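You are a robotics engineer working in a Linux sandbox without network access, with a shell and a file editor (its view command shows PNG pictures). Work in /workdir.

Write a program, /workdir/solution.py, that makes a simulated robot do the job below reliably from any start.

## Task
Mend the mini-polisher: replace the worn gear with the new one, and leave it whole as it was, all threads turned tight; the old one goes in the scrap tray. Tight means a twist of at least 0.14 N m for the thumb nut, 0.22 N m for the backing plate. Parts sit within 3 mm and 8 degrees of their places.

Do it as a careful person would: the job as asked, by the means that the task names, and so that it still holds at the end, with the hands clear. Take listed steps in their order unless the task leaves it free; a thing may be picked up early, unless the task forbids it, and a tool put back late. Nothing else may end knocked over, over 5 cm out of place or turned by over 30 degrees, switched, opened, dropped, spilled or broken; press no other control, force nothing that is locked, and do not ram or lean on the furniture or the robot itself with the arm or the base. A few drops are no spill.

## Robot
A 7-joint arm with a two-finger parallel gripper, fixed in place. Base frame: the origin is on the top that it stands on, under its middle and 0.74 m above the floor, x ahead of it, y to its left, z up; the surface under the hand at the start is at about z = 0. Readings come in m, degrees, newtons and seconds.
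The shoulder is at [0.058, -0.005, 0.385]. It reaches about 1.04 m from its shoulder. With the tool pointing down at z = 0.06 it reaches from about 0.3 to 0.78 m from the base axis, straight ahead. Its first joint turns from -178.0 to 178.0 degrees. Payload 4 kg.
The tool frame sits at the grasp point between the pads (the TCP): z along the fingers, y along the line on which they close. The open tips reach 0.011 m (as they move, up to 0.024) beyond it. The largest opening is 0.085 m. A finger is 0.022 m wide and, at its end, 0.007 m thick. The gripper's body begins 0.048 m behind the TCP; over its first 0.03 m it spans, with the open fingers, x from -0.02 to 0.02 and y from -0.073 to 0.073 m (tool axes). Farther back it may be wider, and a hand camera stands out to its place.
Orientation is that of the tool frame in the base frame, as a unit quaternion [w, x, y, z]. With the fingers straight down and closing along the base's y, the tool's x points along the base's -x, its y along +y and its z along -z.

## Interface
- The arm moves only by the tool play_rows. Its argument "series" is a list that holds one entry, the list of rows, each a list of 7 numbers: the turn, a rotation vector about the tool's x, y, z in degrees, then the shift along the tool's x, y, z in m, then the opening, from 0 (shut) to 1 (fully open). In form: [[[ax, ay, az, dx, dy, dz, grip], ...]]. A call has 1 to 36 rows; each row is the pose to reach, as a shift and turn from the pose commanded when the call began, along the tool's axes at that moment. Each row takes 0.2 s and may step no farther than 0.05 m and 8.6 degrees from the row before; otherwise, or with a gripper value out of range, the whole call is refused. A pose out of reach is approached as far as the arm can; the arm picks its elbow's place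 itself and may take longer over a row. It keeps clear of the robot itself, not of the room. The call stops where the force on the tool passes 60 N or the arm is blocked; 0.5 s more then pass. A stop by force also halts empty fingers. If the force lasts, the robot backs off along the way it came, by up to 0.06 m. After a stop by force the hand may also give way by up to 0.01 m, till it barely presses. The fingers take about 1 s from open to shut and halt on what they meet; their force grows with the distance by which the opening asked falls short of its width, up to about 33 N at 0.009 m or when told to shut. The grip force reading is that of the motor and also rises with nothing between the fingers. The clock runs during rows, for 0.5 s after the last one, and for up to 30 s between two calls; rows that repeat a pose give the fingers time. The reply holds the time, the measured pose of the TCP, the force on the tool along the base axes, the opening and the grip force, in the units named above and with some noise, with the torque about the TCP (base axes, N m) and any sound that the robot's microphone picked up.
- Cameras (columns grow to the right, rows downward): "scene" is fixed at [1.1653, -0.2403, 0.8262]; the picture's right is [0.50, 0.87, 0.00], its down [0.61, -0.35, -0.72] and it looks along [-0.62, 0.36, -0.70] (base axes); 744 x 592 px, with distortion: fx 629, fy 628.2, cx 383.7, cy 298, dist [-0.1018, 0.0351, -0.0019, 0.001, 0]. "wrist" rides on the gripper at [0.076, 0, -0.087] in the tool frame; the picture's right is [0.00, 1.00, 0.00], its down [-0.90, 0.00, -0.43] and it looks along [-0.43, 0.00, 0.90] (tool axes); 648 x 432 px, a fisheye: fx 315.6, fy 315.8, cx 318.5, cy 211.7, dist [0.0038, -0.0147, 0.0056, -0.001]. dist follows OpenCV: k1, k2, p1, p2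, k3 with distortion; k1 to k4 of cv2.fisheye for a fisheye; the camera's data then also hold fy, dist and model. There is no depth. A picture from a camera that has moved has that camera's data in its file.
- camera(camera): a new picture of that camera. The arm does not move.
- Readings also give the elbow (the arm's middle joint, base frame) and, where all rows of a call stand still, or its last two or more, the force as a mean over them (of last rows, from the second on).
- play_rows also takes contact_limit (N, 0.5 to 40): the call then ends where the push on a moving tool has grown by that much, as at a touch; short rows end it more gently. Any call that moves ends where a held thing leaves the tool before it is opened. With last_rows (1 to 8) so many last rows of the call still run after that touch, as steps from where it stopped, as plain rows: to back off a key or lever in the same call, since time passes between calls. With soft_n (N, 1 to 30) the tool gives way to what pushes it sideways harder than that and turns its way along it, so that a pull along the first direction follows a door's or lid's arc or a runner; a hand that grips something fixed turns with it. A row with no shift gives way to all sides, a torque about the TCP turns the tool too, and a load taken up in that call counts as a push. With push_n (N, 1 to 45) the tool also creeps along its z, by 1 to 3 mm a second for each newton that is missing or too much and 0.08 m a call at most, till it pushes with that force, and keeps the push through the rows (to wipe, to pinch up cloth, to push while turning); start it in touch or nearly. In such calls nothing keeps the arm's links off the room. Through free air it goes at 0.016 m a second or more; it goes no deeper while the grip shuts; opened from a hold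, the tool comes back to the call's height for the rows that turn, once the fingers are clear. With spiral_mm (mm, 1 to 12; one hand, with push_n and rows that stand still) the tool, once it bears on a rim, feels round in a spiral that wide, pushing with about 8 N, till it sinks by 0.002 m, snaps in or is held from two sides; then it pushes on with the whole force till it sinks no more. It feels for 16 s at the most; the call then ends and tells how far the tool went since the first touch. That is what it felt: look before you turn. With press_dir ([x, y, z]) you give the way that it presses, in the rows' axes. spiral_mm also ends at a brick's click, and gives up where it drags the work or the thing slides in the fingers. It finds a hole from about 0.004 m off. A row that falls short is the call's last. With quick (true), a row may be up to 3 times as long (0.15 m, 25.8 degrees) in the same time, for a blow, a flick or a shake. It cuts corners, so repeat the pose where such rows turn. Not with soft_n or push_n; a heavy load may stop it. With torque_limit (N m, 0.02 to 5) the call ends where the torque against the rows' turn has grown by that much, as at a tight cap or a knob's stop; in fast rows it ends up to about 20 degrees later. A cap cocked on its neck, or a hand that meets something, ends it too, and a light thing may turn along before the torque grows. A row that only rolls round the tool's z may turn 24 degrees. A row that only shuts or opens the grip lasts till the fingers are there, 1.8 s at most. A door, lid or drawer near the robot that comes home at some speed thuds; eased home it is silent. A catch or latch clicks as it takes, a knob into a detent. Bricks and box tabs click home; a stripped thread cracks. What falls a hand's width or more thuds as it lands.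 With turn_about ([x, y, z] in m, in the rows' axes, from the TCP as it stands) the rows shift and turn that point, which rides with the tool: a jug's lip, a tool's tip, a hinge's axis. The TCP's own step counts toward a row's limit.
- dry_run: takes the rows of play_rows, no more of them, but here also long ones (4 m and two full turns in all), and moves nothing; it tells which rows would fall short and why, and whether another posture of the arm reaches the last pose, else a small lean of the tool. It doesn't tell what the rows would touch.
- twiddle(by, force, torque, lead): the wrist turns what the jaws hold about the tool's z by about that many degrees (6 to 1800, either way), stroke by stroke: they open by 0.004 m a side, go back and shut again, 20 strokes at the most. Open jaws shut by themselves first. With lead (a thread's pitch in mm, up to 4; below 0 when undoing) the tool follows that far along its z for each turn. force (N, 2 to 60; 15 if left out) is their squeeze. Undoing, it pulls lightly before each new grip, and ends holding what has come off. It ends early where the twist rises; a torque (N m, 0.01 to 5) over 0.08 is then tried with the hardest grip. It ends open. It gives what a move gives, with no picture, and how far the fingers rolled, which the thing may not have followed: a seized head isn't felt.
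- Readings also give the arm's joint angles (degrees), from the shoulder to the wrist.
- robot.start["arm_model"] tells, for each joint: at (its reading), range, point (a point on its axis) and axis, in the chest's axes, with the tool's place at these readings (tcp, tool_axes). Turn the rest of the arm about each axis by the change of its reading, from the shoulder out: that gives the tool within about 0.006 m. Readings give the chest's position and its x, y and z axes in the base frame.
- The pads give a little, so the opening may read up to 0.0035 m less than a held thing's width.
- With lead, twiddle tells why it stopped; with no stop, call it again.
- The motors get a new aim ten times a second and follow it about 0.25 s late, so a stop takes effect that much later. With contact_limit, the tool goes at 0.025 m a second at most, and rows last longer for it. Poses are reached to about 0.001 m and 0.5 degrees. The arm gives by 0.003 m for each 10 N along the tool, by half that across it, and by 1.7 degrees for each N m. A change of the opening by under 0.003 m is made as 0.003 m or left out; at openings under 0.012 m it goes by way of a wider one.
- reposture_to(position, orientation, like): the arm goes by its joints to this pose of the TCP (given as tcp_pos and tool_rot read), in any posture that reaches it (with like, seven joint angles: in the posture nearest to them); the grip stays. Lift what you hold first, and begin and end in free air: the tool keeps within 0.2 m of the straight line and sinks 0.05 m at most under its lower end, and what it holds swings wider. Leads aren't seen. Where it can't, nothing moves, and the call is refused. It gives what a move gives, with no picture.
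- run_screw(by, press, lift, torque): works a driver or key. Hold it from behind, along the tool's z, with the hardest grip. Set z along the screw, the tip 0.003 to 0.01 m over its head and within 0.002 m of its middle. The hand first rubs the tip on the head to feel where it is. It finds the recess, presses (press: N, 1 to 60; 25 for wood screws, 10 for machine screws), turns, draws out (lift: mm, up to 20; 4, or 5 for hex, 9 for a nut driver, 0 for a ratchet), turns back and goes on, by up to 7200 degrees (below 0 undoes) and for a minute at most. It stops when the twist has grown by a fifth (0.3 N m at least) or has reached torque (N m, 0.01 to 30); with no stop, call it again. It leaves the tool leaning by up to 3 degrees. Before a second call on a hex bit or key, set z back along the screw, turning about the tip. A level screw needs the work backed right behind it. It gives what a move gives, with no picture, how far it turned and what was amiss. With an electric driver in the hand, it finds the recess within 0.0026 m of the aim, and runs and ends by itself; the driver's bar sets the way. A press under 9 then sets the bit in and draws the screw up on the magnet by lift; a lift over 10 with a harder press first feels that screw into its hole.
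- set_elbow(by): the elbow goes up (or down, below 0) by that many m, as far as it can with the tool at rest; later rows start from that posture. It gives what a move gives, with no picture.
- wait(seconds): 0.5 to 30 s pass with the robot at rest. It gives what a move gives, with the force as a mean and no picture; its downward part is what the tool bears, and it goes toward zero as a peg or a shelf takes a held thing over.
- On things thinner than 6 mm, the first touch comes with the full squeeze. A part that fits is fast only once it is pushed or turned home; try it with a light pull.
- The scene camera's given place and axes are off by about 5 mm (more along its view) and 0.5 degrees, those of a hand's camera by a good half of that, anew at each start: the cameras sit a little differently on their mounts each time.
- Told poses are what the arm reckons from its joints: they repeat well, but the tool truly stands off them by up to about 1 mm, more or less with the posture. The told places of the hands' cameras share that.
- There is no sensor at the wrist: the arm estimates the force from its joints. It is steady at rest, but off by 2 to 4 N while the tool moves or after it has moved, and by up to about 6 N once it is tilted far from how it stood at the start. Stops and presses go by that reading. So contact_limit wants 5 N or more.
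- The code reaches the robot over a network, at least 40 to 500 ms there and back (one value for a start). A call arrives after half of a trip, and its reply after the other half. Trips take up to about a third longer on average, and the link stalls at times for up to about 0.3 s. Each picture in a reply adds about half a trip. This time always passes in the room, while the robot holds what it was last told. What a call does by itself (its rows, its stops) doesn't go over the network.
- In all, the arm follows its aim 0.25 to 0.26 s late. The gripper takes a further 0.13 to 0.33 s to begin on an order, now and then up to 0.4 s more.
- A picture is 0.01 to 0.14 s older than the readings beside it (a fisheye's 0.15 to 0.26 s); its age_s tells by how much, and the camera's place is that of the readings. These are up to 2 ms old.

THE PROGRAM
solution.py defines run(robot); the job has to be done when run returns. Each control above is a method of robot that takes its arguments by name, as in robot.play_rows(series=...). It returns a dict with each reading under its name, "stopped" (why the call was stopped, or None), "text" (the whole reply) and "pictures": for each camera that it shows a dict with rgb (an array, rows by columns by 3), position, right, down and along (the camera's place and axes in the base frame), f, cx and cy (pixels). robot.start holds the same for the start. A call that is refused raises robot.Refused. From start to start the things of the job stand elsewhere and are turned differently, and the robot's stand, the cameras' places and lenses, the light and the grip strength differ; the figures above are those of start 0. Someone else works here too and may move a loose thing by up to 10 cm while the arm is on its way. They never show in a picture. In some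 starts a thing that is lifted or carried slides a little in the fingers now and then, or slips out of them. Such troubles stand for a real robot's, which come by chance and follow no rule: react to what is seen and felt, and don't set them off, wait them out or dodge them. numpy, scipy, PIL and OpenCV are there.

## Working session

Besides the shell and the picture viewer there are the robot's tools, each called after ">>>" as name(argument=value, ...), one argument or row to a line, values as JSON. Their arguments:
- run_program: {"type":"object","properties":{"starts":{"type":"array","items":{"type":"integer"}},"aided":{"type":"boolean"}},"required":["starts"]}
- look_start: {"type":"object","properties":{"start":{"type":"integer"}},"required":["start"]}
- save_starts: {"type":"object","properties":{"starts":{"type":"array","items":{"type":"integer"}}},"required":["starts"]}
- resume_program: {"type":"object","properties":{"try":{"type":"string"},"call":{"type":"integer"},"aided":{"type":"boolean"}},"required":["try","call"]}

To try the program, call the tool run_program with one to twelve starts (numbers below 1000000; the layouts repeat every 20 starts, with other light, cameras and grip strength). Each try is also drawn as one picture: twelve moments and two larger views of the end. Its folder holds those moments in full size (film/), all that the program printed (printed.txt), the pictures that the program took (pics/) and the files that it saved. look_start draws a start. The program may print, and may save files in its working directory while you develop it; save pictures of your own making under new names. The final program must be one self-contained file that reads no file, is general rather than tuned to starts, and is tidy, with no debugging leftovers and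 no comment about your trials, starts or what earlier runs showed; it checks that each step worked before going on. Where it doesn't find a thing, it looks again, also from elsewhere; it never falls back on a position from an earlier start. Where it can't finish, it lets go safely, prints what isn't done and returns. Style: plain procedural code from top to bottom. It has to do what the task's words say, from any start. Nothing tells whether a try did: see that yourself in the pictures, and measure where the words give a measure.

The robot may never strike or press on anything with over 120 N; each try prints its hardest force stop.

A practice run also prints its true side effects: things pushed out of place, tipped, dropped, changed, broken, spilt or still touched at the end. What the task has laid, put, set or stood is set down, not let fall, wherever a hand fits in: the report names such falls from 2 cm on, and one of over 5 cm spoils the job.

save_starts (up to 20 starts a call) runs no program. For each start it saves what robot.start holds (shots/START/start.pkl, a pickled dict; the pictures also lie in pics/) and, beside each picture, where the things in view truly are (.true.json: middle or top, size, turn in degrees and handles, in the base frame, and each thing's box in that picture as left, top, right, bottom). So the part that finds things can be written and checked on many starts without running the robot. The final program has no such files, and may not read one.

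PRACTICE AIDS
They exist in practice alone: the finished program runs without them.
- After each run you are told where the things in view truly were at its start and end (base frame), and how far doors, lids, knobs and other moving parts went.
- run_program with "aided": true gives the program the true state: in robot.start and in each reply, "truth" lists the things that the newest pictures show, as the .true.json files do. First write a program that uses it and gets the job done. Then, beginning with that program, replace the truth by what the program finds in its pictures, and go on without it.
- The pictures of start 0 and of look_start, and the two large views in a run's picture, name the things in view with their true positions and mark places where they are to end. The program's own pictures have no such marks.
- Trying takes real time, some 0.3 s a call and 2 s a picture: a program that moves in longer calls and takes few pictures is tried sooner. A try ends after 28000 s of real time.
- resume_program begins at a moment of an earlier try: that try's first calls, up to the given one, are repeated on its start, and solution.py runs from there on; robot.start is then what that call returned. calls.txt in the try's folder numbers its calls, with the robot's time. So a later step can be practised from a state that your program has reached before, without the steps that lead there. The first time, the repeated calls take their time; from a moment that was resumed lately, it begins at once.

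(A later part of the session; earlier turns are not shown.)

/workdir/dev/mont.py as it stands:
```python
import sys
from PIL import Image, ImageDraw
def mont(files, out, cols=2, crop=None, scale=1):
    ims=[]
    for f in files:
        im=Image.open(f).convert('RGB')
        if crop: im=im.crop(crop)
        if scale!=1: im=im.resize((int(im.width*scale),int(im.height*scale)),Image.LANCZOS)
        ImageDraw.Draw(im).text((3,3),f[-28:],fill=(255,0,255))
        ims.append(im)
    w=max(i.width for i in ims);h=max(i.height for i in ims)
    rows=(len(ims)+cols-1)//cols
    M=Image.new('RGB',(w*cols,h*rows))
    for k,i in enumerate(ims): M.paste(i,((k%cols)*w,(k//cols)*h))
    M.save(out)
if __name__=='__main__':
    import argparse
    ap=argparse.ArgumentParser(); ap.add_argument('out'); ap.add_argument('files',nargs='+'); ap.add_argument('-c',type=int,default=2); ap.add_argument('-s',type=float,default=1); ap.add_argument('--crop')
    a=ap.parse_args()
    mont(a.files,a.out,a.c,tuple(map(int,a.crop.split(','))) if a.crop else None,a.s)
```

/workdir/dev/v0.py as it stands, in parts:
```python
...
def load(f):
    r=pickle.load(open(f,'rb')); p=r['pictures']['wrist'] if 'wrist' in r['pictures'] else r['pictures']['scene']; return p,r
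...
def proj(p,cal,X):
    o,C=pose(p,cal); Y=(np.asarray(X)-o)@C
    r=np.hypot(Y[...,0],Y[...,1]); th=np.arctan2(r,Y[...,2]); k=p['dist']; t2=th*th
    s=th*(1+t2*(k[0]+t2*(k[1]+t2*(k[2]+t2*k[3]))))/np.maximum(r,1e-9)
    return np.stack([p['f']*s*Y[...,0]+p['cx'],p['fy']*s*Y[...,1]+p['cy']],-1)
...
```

View /workdir/pics/a.png

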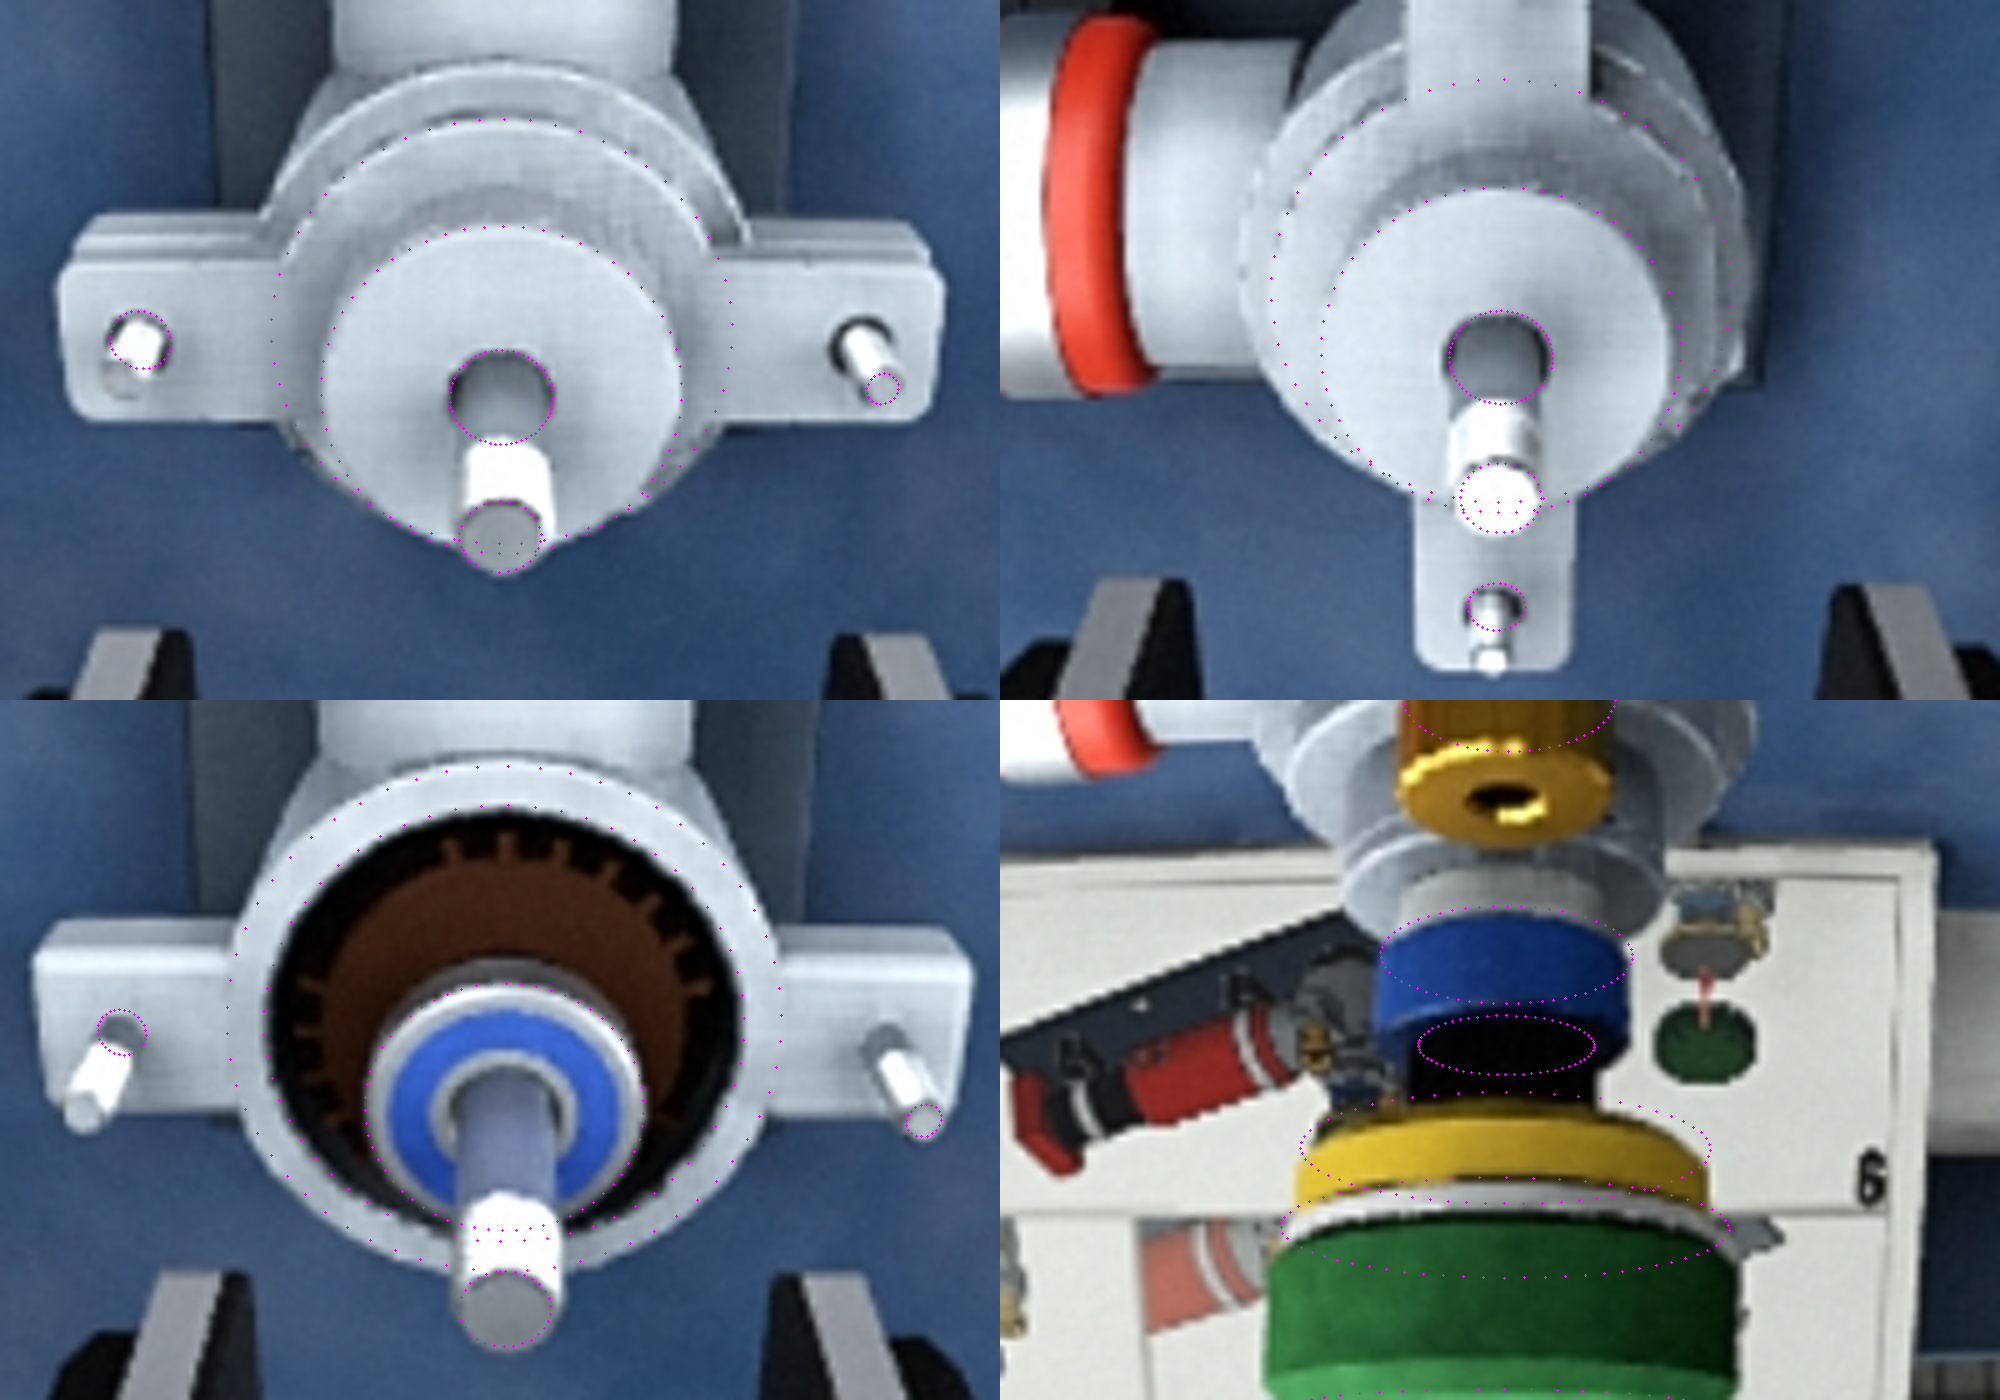

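```bash
cd /workdir; cat > dev/m1.py <<'EOF'
import math
from types import SimpleNamespace
import cv2
import numpy as np
from scipy.optimize import least_squares
from scipy.spatial.transform import Rotation
import pickle
from PIL import Image
LOG = open('log.txt', 'a')
def log(*a):
    print(*a, file=LOG); LOG.flush()
def show(tag, r):
    R = quat_axes(r['tool_rot'])
    log(tag, 't', r['clock'], 'p', r['tcp_pos'], 'a %.1f' % math.degrees(math.atan2(R[1,0], R[0,0])), 'F', r.get('mean force', r['force']), 'T', r['wrist_torque'], 'w', r['grip_width'], 'gf', r['grip_force'], 'J7', r['joint angles'][6], (r['stopped'] or '')[:60])
    extra=[l for l in r['text'].split('\n') if not l.startswith(('clock','tcp_pos','tool_rot','force:','wrist_torque','grip_width','grip_force','joint angles','elbow','chest','joints allow','mean force','stopped in row'))]
    if extra: log('    |', ' / '.join(extra)[:500])
def truth(names=None, r=None):
    r = r or arm.robot.camera(camera='wrist')
    for t in r.get('truth', []):
        if names is None or t['name'] in names: log('   T', t['name'], t.get('centre', t.get('top')), 'yaw', t['yaw'], 'tilt', t.get('tilt'), t.get('foot_top_z'))
def snap(name, cam='wrist'):
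    r = arm.robot.camera(camera=cam)
    Image.fromarray(r['pictures'][cam]['rgb']).save(name + '.png')
    pickle.dump(dict(r), open(name + '.pkl', 'wb'))
    return r

arm = SimpleNamespace()
FULL = 0.085
def quat_axes(q):
    return Rotation.from_quat([q[1], q[2], q[3], q[0]]).as_matrix()
def tool_axes(heading, lean=0.0):
    return Rotation.from_euler('ZY', [heading, -lean], degrees=True).as_matrix() @ np.diag([1., -1., -1.])
def reach(w):
    s = 0.6428 - (0.0425 - w/2)/0.05715
    return 0.011 + 0.05715*(math.sqrt(1-s*s) - 0.766)
def init(robot, heading, opening=None):
    arm.robot = robot; arm.reply = robot.start; arm.heading = heading; arm.lean = 0
    arm.opening = robot.start['grip_width'] if opening is None else opening
    resync()
def resync():
    arm.p = np.array(arm.reply['tcp_pos']); arm.R = quat_axes(arm.reply['tool_rot']); arm.n = 1
    a = math.degrees(math.atan2(arm.R[0, 1], -arm.R[1, 1]))
    arm.heading += (a - arm.heading + 180) % 360 - 180
def play(rows, tag, **kw):
    r = arm.robot.play_rows(series=[[[float(v) for v in row] for row in rows]], **kw)
    arm.reply = r; show(tag, r)
    return r
def move(p=None, heading=None, lean=None, opening=None, step=0.04, hold=0, free=True, tag='move', **kw):
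    p = arm.p.copy() if p is None else np.array(p, float)
    heading = arm.heading if heading is None else heading
    lean = arm.lean if lean is None else lean
    if opening is not None: arm.opening = opening
    p0, h0, l0 = arm.p.copy(), arm.heading, arm.lean
    n = max(1, math.ceil(np.linalg.norm(p-p0)/step), math.ceil((abs(heading-h0)+abs(lean-l0))/7.5))
    for first in range(0, n, 22):
        rows = []
        for i in range(first+1, min(n, first+22)+1):
            s = i/n; q = p0+(p-p0)*s; h = h0+(heading-h0)*s; l = l0+(lean-l0)*s; R = tool_axes(h, l)
            rows.append([*Rotation.from_matrix(arm.R.T@R).as_rotvec(degrees=True), *(arm.R.T@(q-arm.p)), min(1, arm.opening/FULL)])
        r = play(rows+[rows[-1]]*hold, tag, **kw)
        seen = np.array(r['tcp_pos'])
        if 'out of reach' in r['text'] or 'push_n' in kw:
            resync(); return r
        if r['stopped']:
            d = (q-arm.p)/max(np.linalg.norm(q-arm.p), 1e-9)
            if h == arm.heading and l == arm.lean: arm.p = arm.p + d*((seen-arm.p)@d); arm.R = R
            else: resync()
            return r
        arm.p, arm.R, arm.heading, arm.lean = q, R, h, l
        if free and np.linalg.norm(q-p0) > 0.005:
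            arm.n += 1; k = max(1/arm.n, 0.1)
            arm.p = arm.p + k*(seen-arm.p)
            arm.R = arm.R @ Rotation.from_rotvec(k*Rotation.from_matrix(arm.R.T@quat_axes(r['tool_rot'])).as_rotvec()).as_matrix()
    return r
def up(dz, **kw): return move(arm.p+[0, 0, dz], **kw)
def jaws(opening, tag='jaws'):
    arm.opening = opening
    return play([[0, 0, 0, 0, 0, 0, min(1, opening/FULL)]], tag)
def roll(deg, dz=0.0, per=22.0, tag='roll', **kw):
    n = max(1, math.ceil(abs(deg)/per))
    r = play([[0, 0, deg*(i+1)/n, 0, 0, dz*(i+1)/n, min(1, arm.opening/FULL)] for i in range(n)], tag, **kw)
    if r['stopped'] or 'out of reach' in r['text'] or 'push_n' in kw:
        h0 = arm.heading; p0 = arm.p; arm.heading -= deg/2; resync()
        if 'push_n' not in kw: arm.p = p0 + [0, 0, -dz*(h0-arm.heading)/deg]
        arm.R = tool_axes(arm.heading)
    else:
        arm.p = arm.p+[0, 0, -dz]; arm.heading -= deg; arm.R = arm.R @ Rotation.from_euler('z', deg, degrees=True).as_matrix()
    return r
def setdown(xy, z, opening, zt=0.18):
    move([*xy, arm.p[2]]); move([*xy, z+0.005])
    move([*xy, z-0.006], step=0.002, contact_limit=5, tag='setdown', free=False)
    jaws(opening); move([*xy, zt])
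def unscrew(xy, pitch, width):
    for k in range(12):
        jaws(0)
        roll(-300, dz=-pitch*300/360)
        z = arm.p[2]
        r = up(0.004, hold=2, tag='pull', free=False)
        if r['mean force'][2] > -3.5:
            return
        move([*xy, z], opening=width+0.008, hold=3, free=False)
        roll(300)
EOF
cat > dev/e1.py <<'EOF'
def run(robot):
    init(robot, 180)
    c = np.array([0.4898, 0.1409]); n1 = c+[0, -0.046]; n2 = c+[0, 0.046]
    roll(180); move([*c, 0.21], 0, opening=0.07); log(arm.reply['joint angles'])
    move([*c, 0.147+reach(0.05)]); jaws(0.048); up(0.04); setdown([0.62, -0.02], 0.024, 0.07, 0.2)
    move([*c, 0.2], opening=0.06); roll(135); move([*c, 0.132+reach(0.05)])
    unscrew(c, 0.0015, 0.05); truth(['backing plate']); up(0.03); move(heading=0); setdown([0.54, -0.02], 0.034, 0.062)
    move([*c, 0.17], opening=0.042); move([*c, 0.1085+reach(0.032)]); jaws(0); up(0.045); setdown([0.47, -0.02], 0.025, 0.042)
    move([*c, 0.17], opening=0.037); move([*c, 0.1+reach(0.027)]); jaws(0.022); up(0.05); setdown([0.41, -0.02], 0.025, 0.037)
    for n, spot in ((n1, [0.36, -0.02]), (n2, [0.36, -0.08])):
        move([*n, 0.17], opening=0.030); roll(135); move([*n, 0.098+0.024])
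        unscrew(n, 0.001, 0.022); truth(['thumb nut']); up(0.04); move(heading=0); setdown(spot, 0.037, 0.032)
    move([*c, 0.17], -90, opening=0.052); move([*c, 0.087+reach(0.042)]); jaws(0); up(0.07); snap('cover_held'); setdown([0.47, -0.10], 0.035, 0.052)
    move([*c, 0.17], 0, opening=0.04); move([*c, 0.0855+reach(0.03)]); snap('bear1'); jaws(0)
    for i in range(3): up(0.004, hold=2, tag='pull', free=False)
    up(0.05); truth(['ball bearing'], snap('bear2'))
    setdown([0.56, -0.10], 0.0245, 0.04)
    move([*c, 0.16], opening=0.03); snap('gear0')
    move([*c, 0.0755+reach(0.02)]); snap('gear1'); jaws(0)
    for i in range(3): up(0.004, hold=2, tag='pull', free=False)
    up(0.065); truth(['worn gear'], snap('gear2'))
    setdown([0.63, -0.10], 0.036, 0.03)
    move([0.47, -0.06, 0.2], opening=0.085); truth(None, snap('park')); snap('parkscene', 'scene')
    move([*c, 0.16]); snap('empty0')
    move([0.78, 0.2, 0.2], lean=20); snap('tray')
    move([0.313, 0.261, 0.2], lean=0)
EOF
cat dev/m1.py dev/e1.py > solution.py
```

```text
(no output)
```

>>> run_program(
  starts=[0],
  aided=true,
)

```text
start 0: the program ran to its end; ended at 498 s after 202 calls; force stops 0; side effects: none; picture: runs/010_start0/film.png
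truly, at the start (base frame, m): new gear middle [0.313, 0.261, 0.011], turned 82.0 degrees; gear cover middle [0.49, 0.14, 0.087], turned 0.0 degrees; grease seal middle [0.49, 0.14, 0.103], turned 0.0 degrees; dust collar middle [0.49, 0.14, 0.113], turned 0.0 degrees; foam pad middle [0.49, 0.14, 0.154], turned 0.0 degrees; thumb nut middle [0.49, 0.094, 0.096], turned 0.0 degrees; thumb nut middle [0.49, 0.186, 0.096], turned 0.0 degrees; backing plate middle [0.49, 0.14, 0.13], turned 0.0 degrees; scrap tray top [0.855, 0.21, 0.004], turned 0.0 degrees; leaflet middle [0.586, 0.409, 0.133], turned 2.0 degrees
truly, at the end (base frame, m): new gear middle [0.313, 0.261, 0.011], turned 82.0 degrees; ball bearing middle [0.559, -0.1, 0.005], turned 0.0 degrees; gear cover middle [0.47, -0.1, 0.012], turned 0.0 degrees; grease seal middle [0.411, -0.02, 0.004], turned 1.0 degrees; dust collar middle [0.47, -0.021, 0.006], turned 0.0 degrees; foam pad middle [0.619, -0.02, 0.011], turned 0.0 degrees; thumb nut middle [0.361, -0.021, 0.013], turned 74.0 degrees; thumb nut middle [0.361, -0.081, 0.013], turned 75.0 degrees; backing plate middle [0.541, -0.021, 0.012], turned -45.0 degrees; worn gear middle [0.631, -0.1, 0.011], turned 0.0 degrees; scrap tray top [0.855, 0.21, 0.004], turned 0.0 degrees; leaflet middle [0.586, 0.409, 0.133], turned 2.0 degrees
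```

```bash
cd /workdir; D=$(ls -d runs/*/ | tail -1); cat ${D}log.txt | grep -v -E "^move|^roll |^jaws.*gf 0|^setdown" | cut -c1-150 | awk 'NR<8 || NR>44';  tail -1 ${D}calls.txt; cd $D;  python3 ../../dev/mont.py ../../pics/a.png bear2.png gear0.png gear1.png gear2.png  empty0.png cover_held.png -c 3 --crop 170,100,470,370 -s 2; python3 ../../dev/mont.py ../../pics/b.png park.png tray.png parkscene.png -c 3
```

```text
[53.1, 42.9, 56.6, 103.0, -42.2, 58.2, 20.6]
jaws t 8.6 p [0.4899, 0.1402, 0.1696] a 0.0 F [-0.15, -1.01, 1.3] T [0.01, 0.07, -0.17] w 0.0492 gf 2.1 J7 23.2 
jaws t 29.2 p [0.4904, 0.1402, 0.1539] a -134.8 F [0.76, -0.18, 1.59] T [0.03, -0.05, -0.39] w 0.05 gf 32.7 J7 -93.1 
pull t 35.8 p [0.4898, 0.1406, 0.1549] a 165.1 F [-0.56, -0.06, -9.31] T [0.22, -0.01, -0.01] w 0.05 gf 32.0 J7 101.6 
jaws t 44.5 p [0.4904, 0.1406, 0.1549] a -135.3 F [1.59, -1.06, -1.0] T [0.11, 0.15, -0.07] w 0.0496 gf 32.2 J7 -105.8 
pull t 51.0 p [0.49, 0.1405, 0.1564] a 165.1 F [0.27, 0.06, -8.09] T [0.0, 0.16, -0.15] w 0.0496 gf 31.9 J7 98.2 
jaws t 60.4 p [0.4901, 0.1403, 0.156] a -135.2 F [2.66, -1.06, -0.38] T [-0.01, 0.34, -0.17] w 0.0496 gf 32.2 J7 -106.8 
pull t 376.6 p [0.4891, 0.1866, 0.1275] a 165.1 F [1.15, 1.36, -10.78] T [0.07, -0.03, 0.0] w 0.0212 gf 32.6 J7 95.0 
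jaws t 385.0 p [0.49, 0.1863, 0.1277] a -135.2 F [1.45, -1.53, -0.8] T [0.19, 0.1, -0.15] w 0.0212 gf 33.0 J7 -111.6 
pull t 391.8 p [0.4892, 0.1862, 0.1322] a 164.9 F [0.16, 0.02, -0.86] T [0.17, 0.06, -0.08] w 0.0212 gf 32.3 J7 95.5 
   T thumb nut [0.361, -0.021, 0.013] yaw 74.0 tilt 0 [0.0, 0.026]
   T thumb nut [0.49, 0.186, 0.106] yaw -120.0 tilt 0 [0.093, 0.119]
jaws t 417.7 p [0.4892, 0.1401, 0.1096] a -90.0 F [0.17, 0.44, 0.12] T [-0.1, 0.03, 0.04] w 0.042 gf 32.0 J7 -98.1 
jaws t 438.1 p [0.49, 0.1404, 0.109] a -0.0 F [-0.04, -0.34, 1.2] T [-0.02, 0.1, -0.14] w 0.03 gf 32.5 J7 -30.5 
pull t 439.6 p [0.49, 0.1403, 0.109] a -0.0 F [2.57, 0.23, -7.87] T [0.0, 0.02, -0.15] w 0.03 gf 32.4 J7 -30.5 
pull t 441.2 p [0.4895, 0.1404, 0.1101] a 0.0 F [3.93, 0.31, -14.07] T [0.02, 0.03, -0.11] w 0.03 gf 32.9 J7 -30.4 
pull t 442.8 p [0.4895, 0.1407, 0.1141] a 0.0 F [2.84, -0.8, -15.08] T [-0.11, -0.06, -0.13] w 0.03 gf 32.4 J7 -30.4 
   T ball bearing [0.49, 0.14, 0.151] yaw 0.0 tilt 0 [0.147, 0.156]
jaws t 465.8 p [0.489, 0.141, 0.0993] a -0.1 F [-0.27, 0.31, -0.48] T [-0.02, 0.09, -0.03] w 0.022 gf 32.7 J7 -30.8 
pull t 467.3 p [0.4888, 0.141, 0.103] a 0.0 F [-0.12, 0.27, -2.65] T [-0.03, 0.02, -0.1] w 0.022 gf 32.9 J7 -30.7 
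pull t 468.9 p [0.4894, 0.1405, 0.1076] a 0.0 F [0.28, 0.62, -2.75] T [-0.09, 0.19, -0.07] w 0.022 gf 33.0 J7 -30.5 
pull t 470.4 p [0.4895, 0.1404, 0.1116] a 0.0 F [-0.47, 0.5, -2.88] T [0.13, 0.09, -0.05] w 0.022 gf 32.4 J7 -30.4 
   T worn gear [0.49, 0.14, 0.151] yaw 0.0 tilt 0 [0.14, 0.162]
   T new gear [0.313, 0.261, 0.011] yaw 82.0 tilt 0 [0.0, 0.022]
   T ball bearing [0.559, -0.1, 0.005] yaw 0.0 tilt 0 [0.0, 0.009]
   T gear cover [0.47, -0.1, 0.012] yaw 0.0 tilt 0 [0.0, 0.024]
   T grease seal [0.411, -0.02, 0.004] yaw 1.0 tilt 0 [0.0, 0.008]
   T dust collar [0.47, -0.021, 0.006] yaw 0.0 tilt 0 [0.0, 0.012]
   T foam pad [0.619, -0.02, 0.011] yaw 0.0 tilt 0 [0.0, 0.022]
   T thumb nut [0.361, -0.021, 0.013] yaw 74.0 tilt 0 [0.0, 0.026]
   T thumb nut [0.361, -0.081, 0.013] yaw 75.0 tilt 0 [0.0, 0.026]
   T backing plate [0.541, -0.021, 0.012] yaw -45.0 tilt 0 [0.0, 0.023]
   T worn gear [0.631, -0.1, 0.011] yaw 0.0 tilt 0 [0.0, 0.022]
   T scrap tray [0.855, 0.21, 0.004] yaw 0.0 tilt None None
202 497.6 s play_rows
```

View /workdir/pics/a.png

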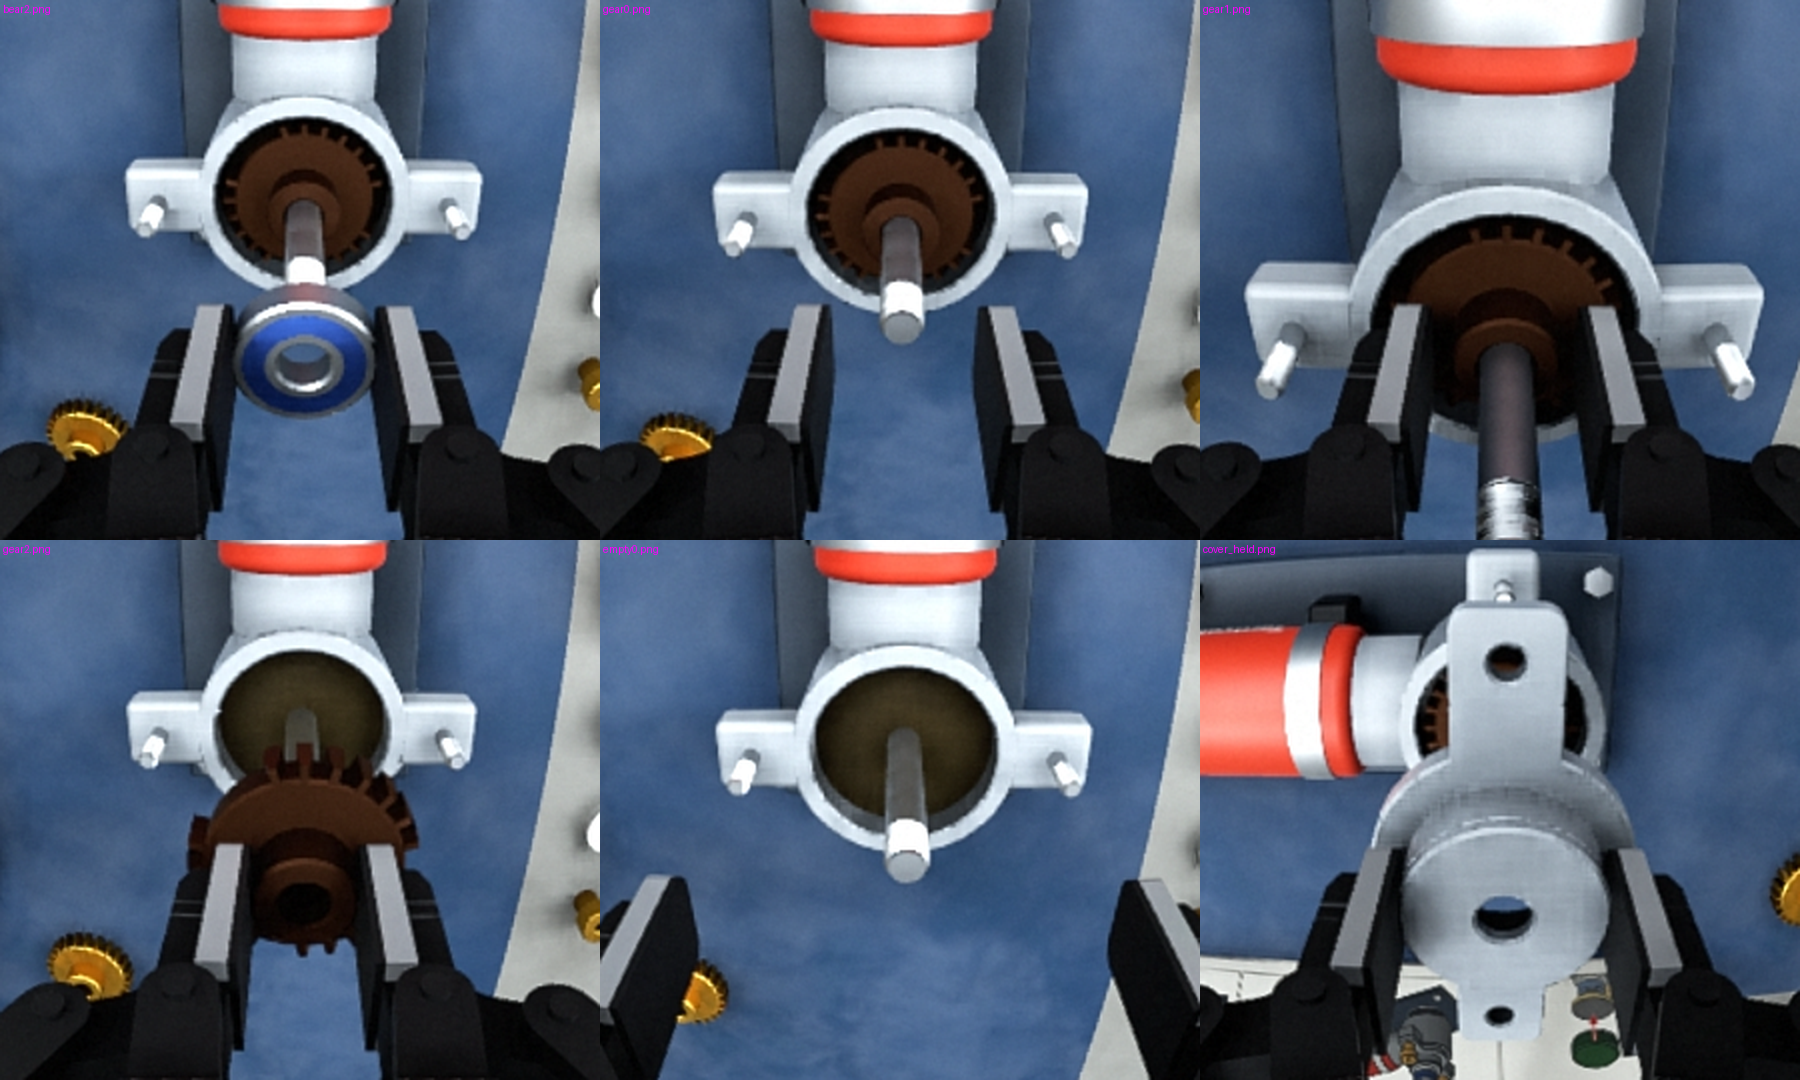

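View /workdir/pics/b.png

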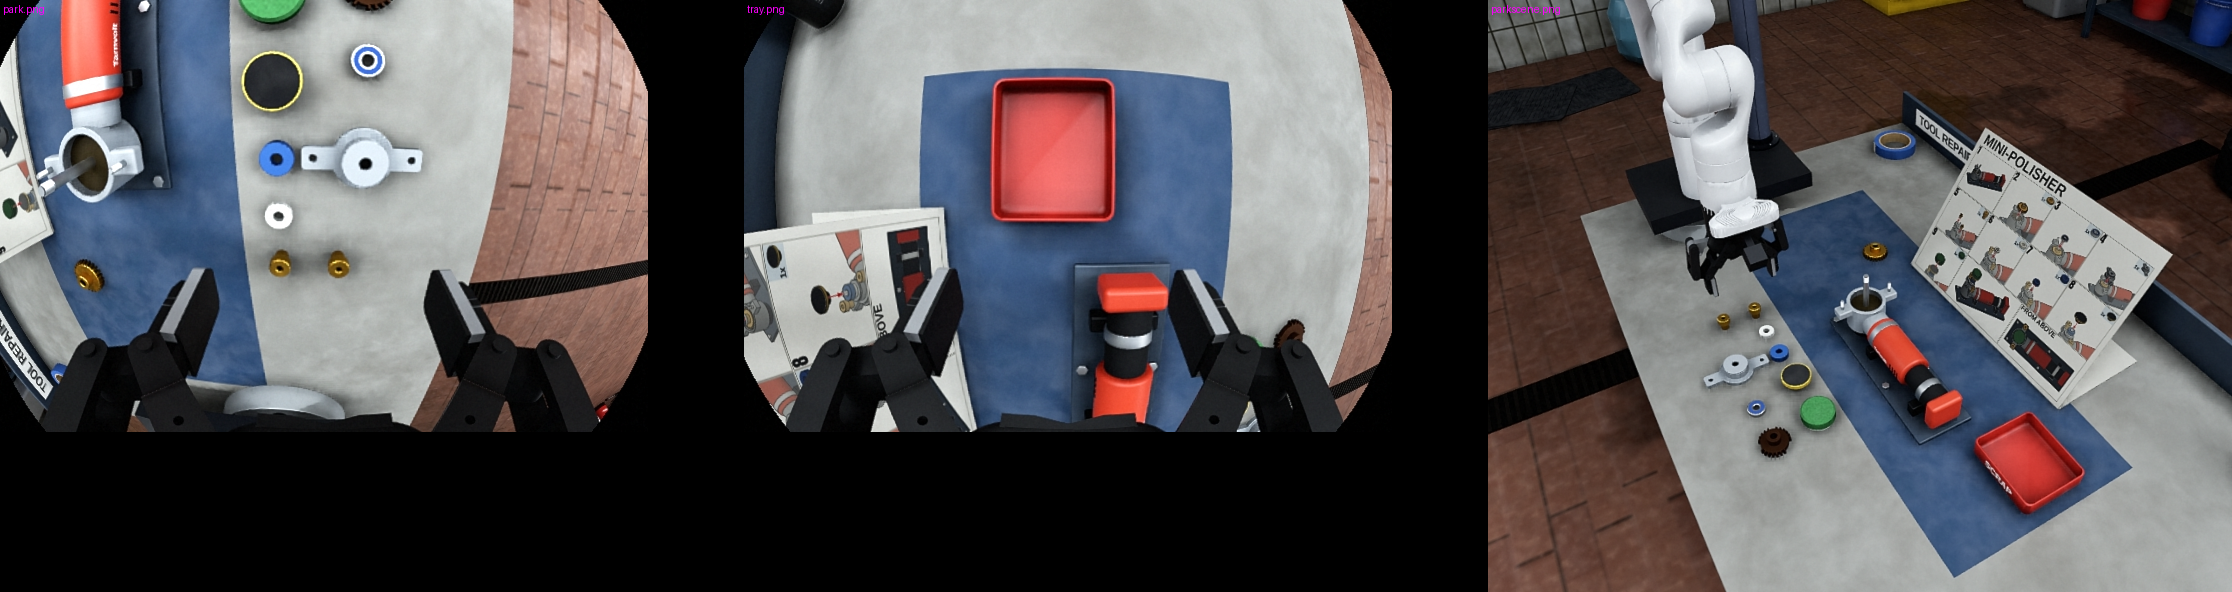

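```bash
cd /workdir; cat > dev/e1.py <<'EOF'
off = np.array([-0.0002, 0.0009])
def take(xy, z, w, a=0, g=0):
    move([*(np.array(xy)+off), 0.1], a, opening=w+0.012); move([*(np.array(xy)+off), z+reach(w)]); jaws(g); move([arm.p[0], arm.p[1], 0.18])
def run(robot):
    init(robot, 0)
    c = np.array([0.4898, 0.1409]); n1 = c+[0, -0.046]; n2 = c+[0, 0.046]
    take([0.313, 0.261], 0.0125, 0.022)
    z0 = 0.0125+reach(0.022)
    move([*c, 0.18]); move([*c, z0+0.134]); truth(['new gear'], snap('g0'))
    move([*c, z0+0.122], step=0.002, contact_limit=6, free=False, tag='enter'); snap('g1')
    move([*c, z0+0.059], step=0.005, contact_limit=8, free=False, tag='seat'); truth(['new gear'])
    jaws(0.030); move([*c, 0.17])
    move([0.559, -0.1, 0.17]); take([0.559, -0.1], 0.0007, 0.03); z0 = 0.0007+reach(0.03)
    move([*c, 0.18]); move([*c, z0+0.134]); truth(['ball bearing'], snap('b0'))
    move([*c, z0+0.122], step=0.002, contact_limit=6, free=False, tag='enter'); snap('b1')
    for i in range(12):
        up(-0.004, hold=2, free=False, tag='push')
        if arm.reply['mean force'][2] > 22: break
    truth(['ball bearing'])
    up(0.004, free=False); jaws(0.04); move([*c, 0.17]); truth(['ball bearing'])
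    move([0.47, -0.1, 0.17]); take([0.47, -0.1], 0.012, 0.042, -90); z0 = 0.012+reach(0.042)
    move([*c, 0.18]); move([*c, z0+0.134]); truth(['gear cover'], snap('c0'))
    move([*c, z0+0.105], step=0.004, contact_limit=6, free=False, tag='enter'); snap('c1')
    move([*c, z0+0.071], step=0.002, contact_limit=8, free=False, tag='seat'); truth(['gear cover'])
    jaws(0.052); move([*c, 0.17], 0)
    move([0.361, -0.021, 0.17]); take([0.361, -0.021], 0.015, 0.022); z0 = 0.015+reach(0.022)
    move([*n1, 0.18]); roll(-150); move([*n1, z0+0.099]); truth(['thumb nut'], snap('n0'))
    move([*n1, z0+0.083], step=0.001, contact_limit=5, free=False, tag='enter'); truth(['thumb nut'], snap('n1'))
    log('z0', z0)
    roll(300, dz=0.0015); truth(['thumb nut'], snap('n2'))
    up(0.003, hold=2, free=False, tag='pull'); up(-0.003, free=False)
    jaws(0.03); truth(['thumb nut'], snap('n3')); roll(-300)
EOF
cat dev/m1.py dev/e1.py > solution.py
```

```text
(no output)
```

>>> resume_program(
  try="010_start0",
  call=202,
  aided=true,
)

```text
start 0: the program ran to its end; ended at 634 s after 72 calls; force stops 0; side effects: mini cover is still touched; picture: runs/011_start0/film.png
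truly, at the start (base frame, m): new gear middle [0.313, 0.261, 0.011], turned 82.0 degrees; gear cover middle [0.49, 0.14, 0.087], turned 0.0 degrees; grease seal middle [0.49, 0.14, 0.103], turned 0.0 degrees; dust collar middle [0.49, 0.14, 0.113], turned 0.0 degrees; foam pad middle [0.49, 0.14, 0.154], turned 0.0 degrees; thumb nut middle [0.49, 0.094, 0.096], turned 0.0 degrees; thumb nut middle [0.49, 0.186, 0.096], turned 0.0 degrees; backing plate middle [0.49, 0.14, 0.13], turned 0.0 degrees; scrap tray top [0.855, 0.21, 0.004], turned 0.0 degrees; leaflet middle [0.586, 0.409, 0.133], turned 2.0 degrees
truly, at the end (base frame, m): new gear middle [0.49, 0.14, 0.074], turned 81.0 degrees; ball bearing middle [0.491, 0.14, 0.131], turned -8.0 degrees; gear cover middle [0.491, 0.137, 0.135], turned -16.0 degrees; grease seal middle [0.39, -0.041, 0.004], turned -8.0 degrees; dust collar middle [0.47, -0.021, 0.006], turned 0.0 degrees; foam pad middle [0.619, -0.02, 0.011], turned 0.0 degrees; thumb nut middle [0.421, -0.06, 0.01], turned 103.0 degrees; thumb nut middle [0.361, -0.081, 0.013], turned 75.0 degrees; backing plate middle [0.541, -0.021, 0.012], turned -45.0 degrees; worn gear middle [0.631, -0.1, 0.011], turned 0.0 degrees; scrap tray top [0.855, 0.21, 0.004], turned 0.0 degrees; leaflet middle [0.586, 0.409, 0.133], turned 2.0 degrees; scrap tray middle [0.855, 0.21, 0.015], turned 0.0 degrees
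```

```bash
cd /workdir; D=$(ls -d runs/*/ | tail -1); cat ${D}log.txt | grep -v -E "^move|^jaws.*gf 0|^setdown" | cut -c1-170 ;  tail -1 ${D}calls.txt; cd $D;  python3 ../../dev/mont.py ../../pics/a.png g0.png b0.png c0.png n0.png n1.png n3.png -c 3 --crop 170,100,470,370 -s 1.6
```

```text
jaws t 502.9 p [0.3122, 0.2619, 0.0368] a 0.1 F [-0.55, -0.26, -0.19] T [0.07, 0.07, 0.11] w 0.0216 gf 32.9 J7 -59.4 
   T new gear [0.491, 0.141, 0.145] yaw 82.0 tilt 0 [0.134, 0.156]
enter t 513.5 p [0.4895, 0.1404, 0.1592] a 0.1 F [0.3, 1.5, -0.7] T [-0.18, 0.19, 0.1] w 0.0216 gf 33.1 J7 -28.2 
seat t 518.2 p [0.4892, 0.1405, 0.0996] a 0.1 F [-1.6, -0.7, 0.1] T [0.22, 0.03, 0.06] w 0.0216 gf 32.5 J7 -29.4 stopped in row 13: the force on the tool changed by as mu
   T new gear [0.49, 0.14, 0.074] yaw 81.0 tilt 0 [0.063, 0.085]
jaws t 531.3 p [0.5589, -0.1, 0.0245] a 0.1 F [-0.22, 0.19, -0.54] T [-0.06, -0.01, -0.17] w 0.03 gf 33.3 J7 -0.8 
   T ball bearing [0.491, 0.14, 0.138] yaw 0.0 tilt 0 [0.134, 0.143]
enter t 540.8 p [0.4899, 0.1407, 0.1539] a -0.1 F [0.2, -0.9, 0.6] T [0.27, 0.13, -0.17] w 0.03 gf 32.9 J7 -28.0 stopped in row 5: the force on the tool changed by as muc
push t 543.2 p [0.4899, 0.1407, 0.1539] a -0.1 F [-2.21, -1.67, 8.82] T [0.25, 0.2, -0.17] w 0.03 gf 32.8 J7 -28.0 
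push t 544.8 p [0.4902, 0.1406, 0.1534] a -0.1 F [-3.67, -2.04, 15.44] T [0.15, 0.19, -0.16] w 0.03 gf 32.9 J7 -28.1 
push t 546.4 p [0.4908, 0.1408, 0.1512] a -0.1 F [-3.99, -2.16, 18.63] T [0.1, 0.19, 0.0] w 0.03 gf 32.8 J7 -28.1 
push t 548.0 p [0.4916, 0.1406, 0.1476] a -0.1 F [-3.2, -1.71, 18.93] T [0.04, 0.16, 0.06] w 0.03 gf 32.6 J7 -28.2 
push t 549.5 p [0.4918, 0.1408, 0.1443] a -0.1 F [-3.68, -1.76, 18.88] T [0.04, 0.02, 0.0] w 0.0296 gf 32.9 J7 -28.3 
push t 551.1 p [0.4925, 0.1405, 0.1406] a -0.1 F [-1.89, -1.58, 20.06] T [0.02, 0.11, -0.09] w 0.0296 gf 32.9 J7 -28.4 
push t 552.8 p [0.4929, 0.1407, 0.1366] a -0.1 F [-1.42, -1.08, 19.6] T [0.07, 0.15, -0.01] w 0.0296 gf 32.6 J7 -28.4 
push t 554.4 p [0.4931, 0.1404, 0.1326] a -0.1 F [-1.15, -1.48, 20.01] T [0.0, 0.08, -0.04] w 0.0296 gf 32.8 J7 -28.5 
push t 556.0 p [0.4937, 0.1405, 0.1287] a -0.2 F [-1.53, -1.09, 20.73] T [0.06, 0.08, -0.05] w 0.0296 gf 32.7 J7 -28.6 
push t 557.6 p [0.4938, 0.1404, 0.125] a -0.2 F [-1.47, -1.29, 21.62] T [-0.01, 0.02, 0.02] w 0.0291 gf 32.8 J7 -28.6 
push t 559.2 p [0.4935, 0.1405, 0.1132] a -0.2 F [2.27, -0.31, 9.87] T [0.07, 0.27, 0.12] w 0.0332 gf 24.4 J7 -28.7 
push t 560.8 p [0.4923, 0.1404, 0.1082] a -0.2 F [3.08, 0.5, 5.62] T [0.02, 0.08, 0.12] w 0.0276 gf 25.9 J7 -28.8 
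   T ball bearing [0.492, 0.14, 0.131] yaw 0.0 tilt 32 [0.119, 0.143]
   T ball bearing [0.492, 0.14, 0.131] yaw 0.0 tilt 32 [0.119, 0.143]
jaws t 577.9 p [0.4696, -0.0985, 0.0348] a -90.0 F [0.39, 1.17, -0.15] T [-0.2, 0.14, -0.07] w 0.042 gf 32.6 J7 -58.6 
   T gear cover [0.489, 0.14, 0.145] yaw 0.0 tilt 0 [0.133, 0.157]
enter t 588.5 p [0.4902, 0.1414, 0.1572] a -90.0 F [1.3, 0.5, -1.4] T [0.18, 0.08, 0.07] w 0.042 gf 32.7 J7 -93.8 stopped in row 6: the force on the tool changed by as mu
seat t 591.1 p [0.49, 0.1415, 0.1572] a -90.0 F [0.8, 0.7, -0.8] T [0.1, 0.08, 0.02] w 0.042 gf 31.8 J7 -93.7 stopped in row 4: the force on the tool changed by as much a
   T gear cover [0.491, 0.14, 0.134] yaw 0.0 tilt 0 [0.122, 0.147]
jaws t 604.4 p [0.3602, -0.0196, 0.0394] a -0.2 F [-0.23, 0.32, -0.11] T [-0.05, 0.11, 0.01] w 0.0212 gf 32.9 J7 -9.5 
roll t 612.0 p [0.4897, 0.0944, 0.1804] a 150.1 F [0.1, 0.3, -1.1] T [0.07, 0.0, -0.22] w 0.0212 gf 33.1 J7 85.3 
   T thumb nut [0.49, 0.092, 0.112] yaw -135.0 tilt 0 [0.098, 0.125]
   T thumb nut [0.361, -0.081, 0.013] yaw 75.0 tilt 0 [0.0, 0.026]
enter t 616.5 p [0.4905, 0.0924, 0.1341] a 149.6 F [0.5, -3.5, 1.4] T [0.09, -0.04, -0.06] w 0.0212 gf 32.6 J7 81.9 stopped in row 6: the force on the tool changed by as 
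   T thumb nut [0.491, 0.092, 0.108] yaw -136.0 tilt 0 [0.095, 0.121]
   T thumb nut [0.361, -0.081, 0.013] yaw 75.0 tilt 0 [0.0, 0.026]
z0 0.039132735340244446
roll t 622.2 p [0.4877, 0.0907, 0.1336] a -150.3 F [-3.4, -7.8, 2.0] T [0.05, 0.38, 0.21] w 0.0212 gf 32.3 J7 -111.7 
   T thumb nut [0.488, 0.091, 0.108] yaw -75.0 tilt 3 [0.094, 0.122]
   T thumb nut [0.361, -0.081, 0.013] yaw 75.0 tilt 0 [0.0, 0.026]
pull t 624.6 p [0.488, 0.0906, 0.1338] a -150.5 F [-1.55, -7.77, -3.87] T [-0.07, 0.27, 0.07] w 0.0212 gf 32.8 J7 -112.3 
    | heard: thud
   T thumb nut [0.421, -0.06, 0.01] yaw 103.0 tilt 76 [-0.006, 0.026]
   T thumb nut [0.361, -0.081, 0.013] yaw 75.0 tilt 0 [0.0, 0.026]
roll t 633.7 p [0.4934, 0.0896, 0.134] a 149.8 F [4.2, -6.5, -0.3] T [-0.04, 0.01, -0.24] w 0.03 gf 0.0 J7 88.4 
274 633.7 s play_rows
```

View /workdir/pics/a.png

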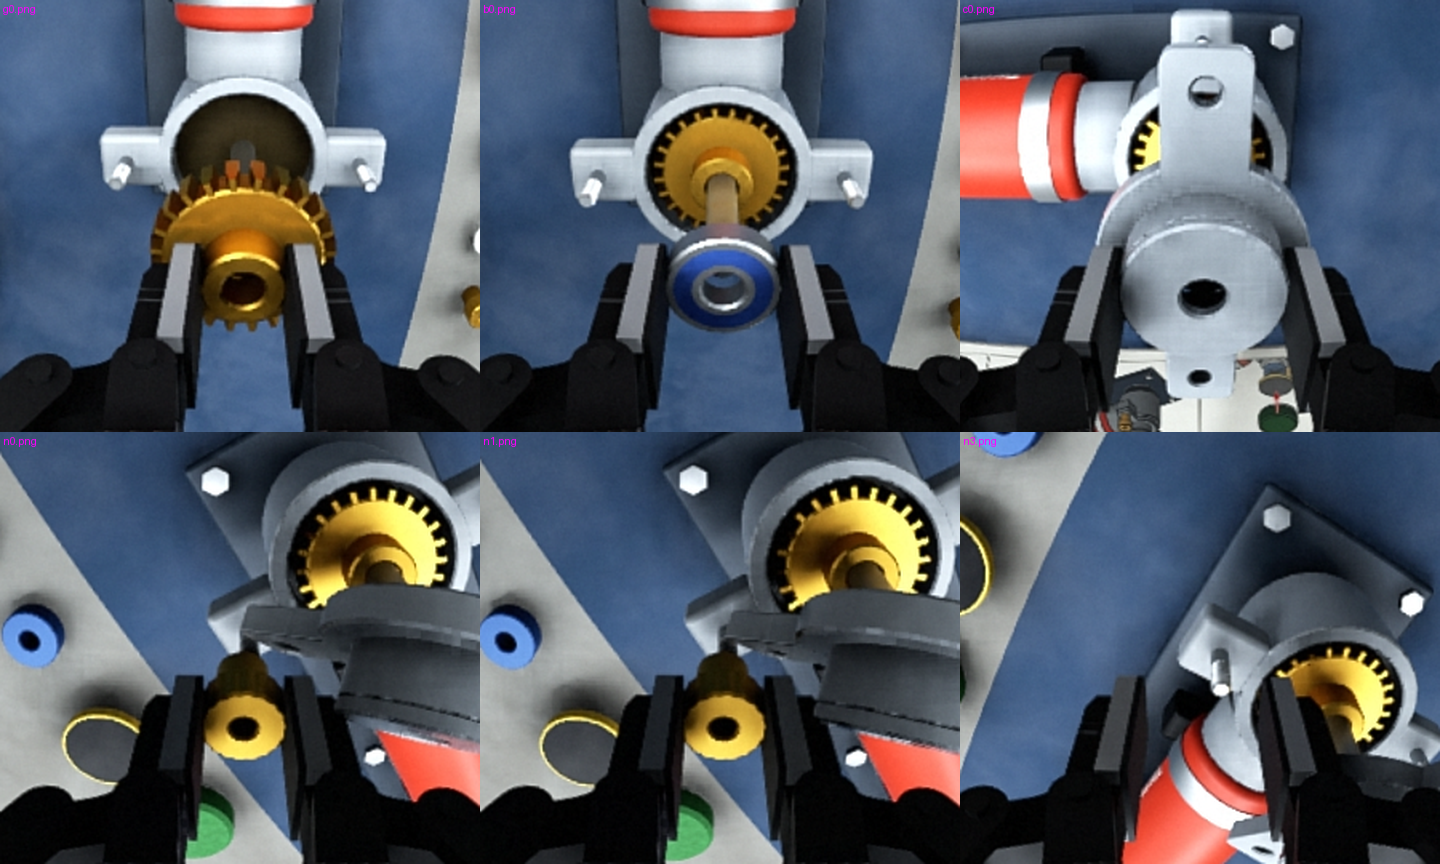

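```bash
cd /workdir; cat > dev/t.py <<'EOF'
import sys; sys.path.insert(0,'dev')
from v0 import *
from PIL import Image
L=lambda f: load(f'runs/{f}.pkl')
x=np.load('dev/cal0.npy'); cal=x[:6]
def rect(f,c,half=0.03,res=0.00015):
    p,r=L(f)
    g=np.arange(-half,half,res); X,Y=np.meshgrid(g,g)
    P=np.stack([c[0]-Y,c[1]-X,0*X+c[2]],-1); uv=proj(p,cal,P).astype(np.float32)
    im=cv2.remap(p['rgb'],uv[...,0],uv[...,1],cv2.INTER_CUBIC)
    n=len(g)//2
    for k in range(-30,31):
        u=int(round(n+k*0.001/res))
        if 0<=u<len(g):
            im[n-(3 if k%5 else 8):n+(1 if k%5 else 8),u]=(255,0,255); im[u,n-(3 if k%5 else 8):n+(1 if k%5 else 8)]=(255,0,255)
    return im
def held(f,dz,half=0.03):
    p,r=L(f); t=np.array(r['tcp_pos']); return rect(f,t-[0,0,dz],half)
ims=[held('011_start0/g0',0.0366-0.022),held('011_start0/b0',0.0243-0.009),held('011_start0/b1',0.0243-0.009),held('011_start0/c0',0.0348-0.024),held('011_start0/n0',0.0391-0.026),
held('006_start0/collar2',0.1323-0.119),held('006_start0/seal2',0.1244-0.107),held('005_start0/plate_up',0.1688-0.152),held('004_start0/pad3',0.1675-0.165),
rect('002_start0/gear2',[0.3128,0.2619,0.012])]
Image.fromarray(np.vstack([np.hstack(ims[:5]),np.hstack(ims[5:])])).save('pics/a.png')
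EOF
python3 dev/t.py
```

```text
Traceback (most recent call last):
  File "/workdir/dev/t.py", line 19, in <module>
    ims=[held('011_start0/g0',0.0366-0.022),held('011_start0/b0',0.0243-0.009),held('011_start0/b1',0.0243-0.009),held('011_start0/c0',0.0348-0.024),held('011_start0/n0',0.0391-0.026),
         ~~~~^^^^^^^^^^^^^^^^^^^^^^^^^^^^^^
  File "/workdir/dev/t.py", line 18, in held
    p,r=L(f); t=np.array(r['tcp_pos']); return rect(f,t-[0,0,dz],half)
                         ~^^^^^^^^^^^
KeyError: 'tcp_pos'
```

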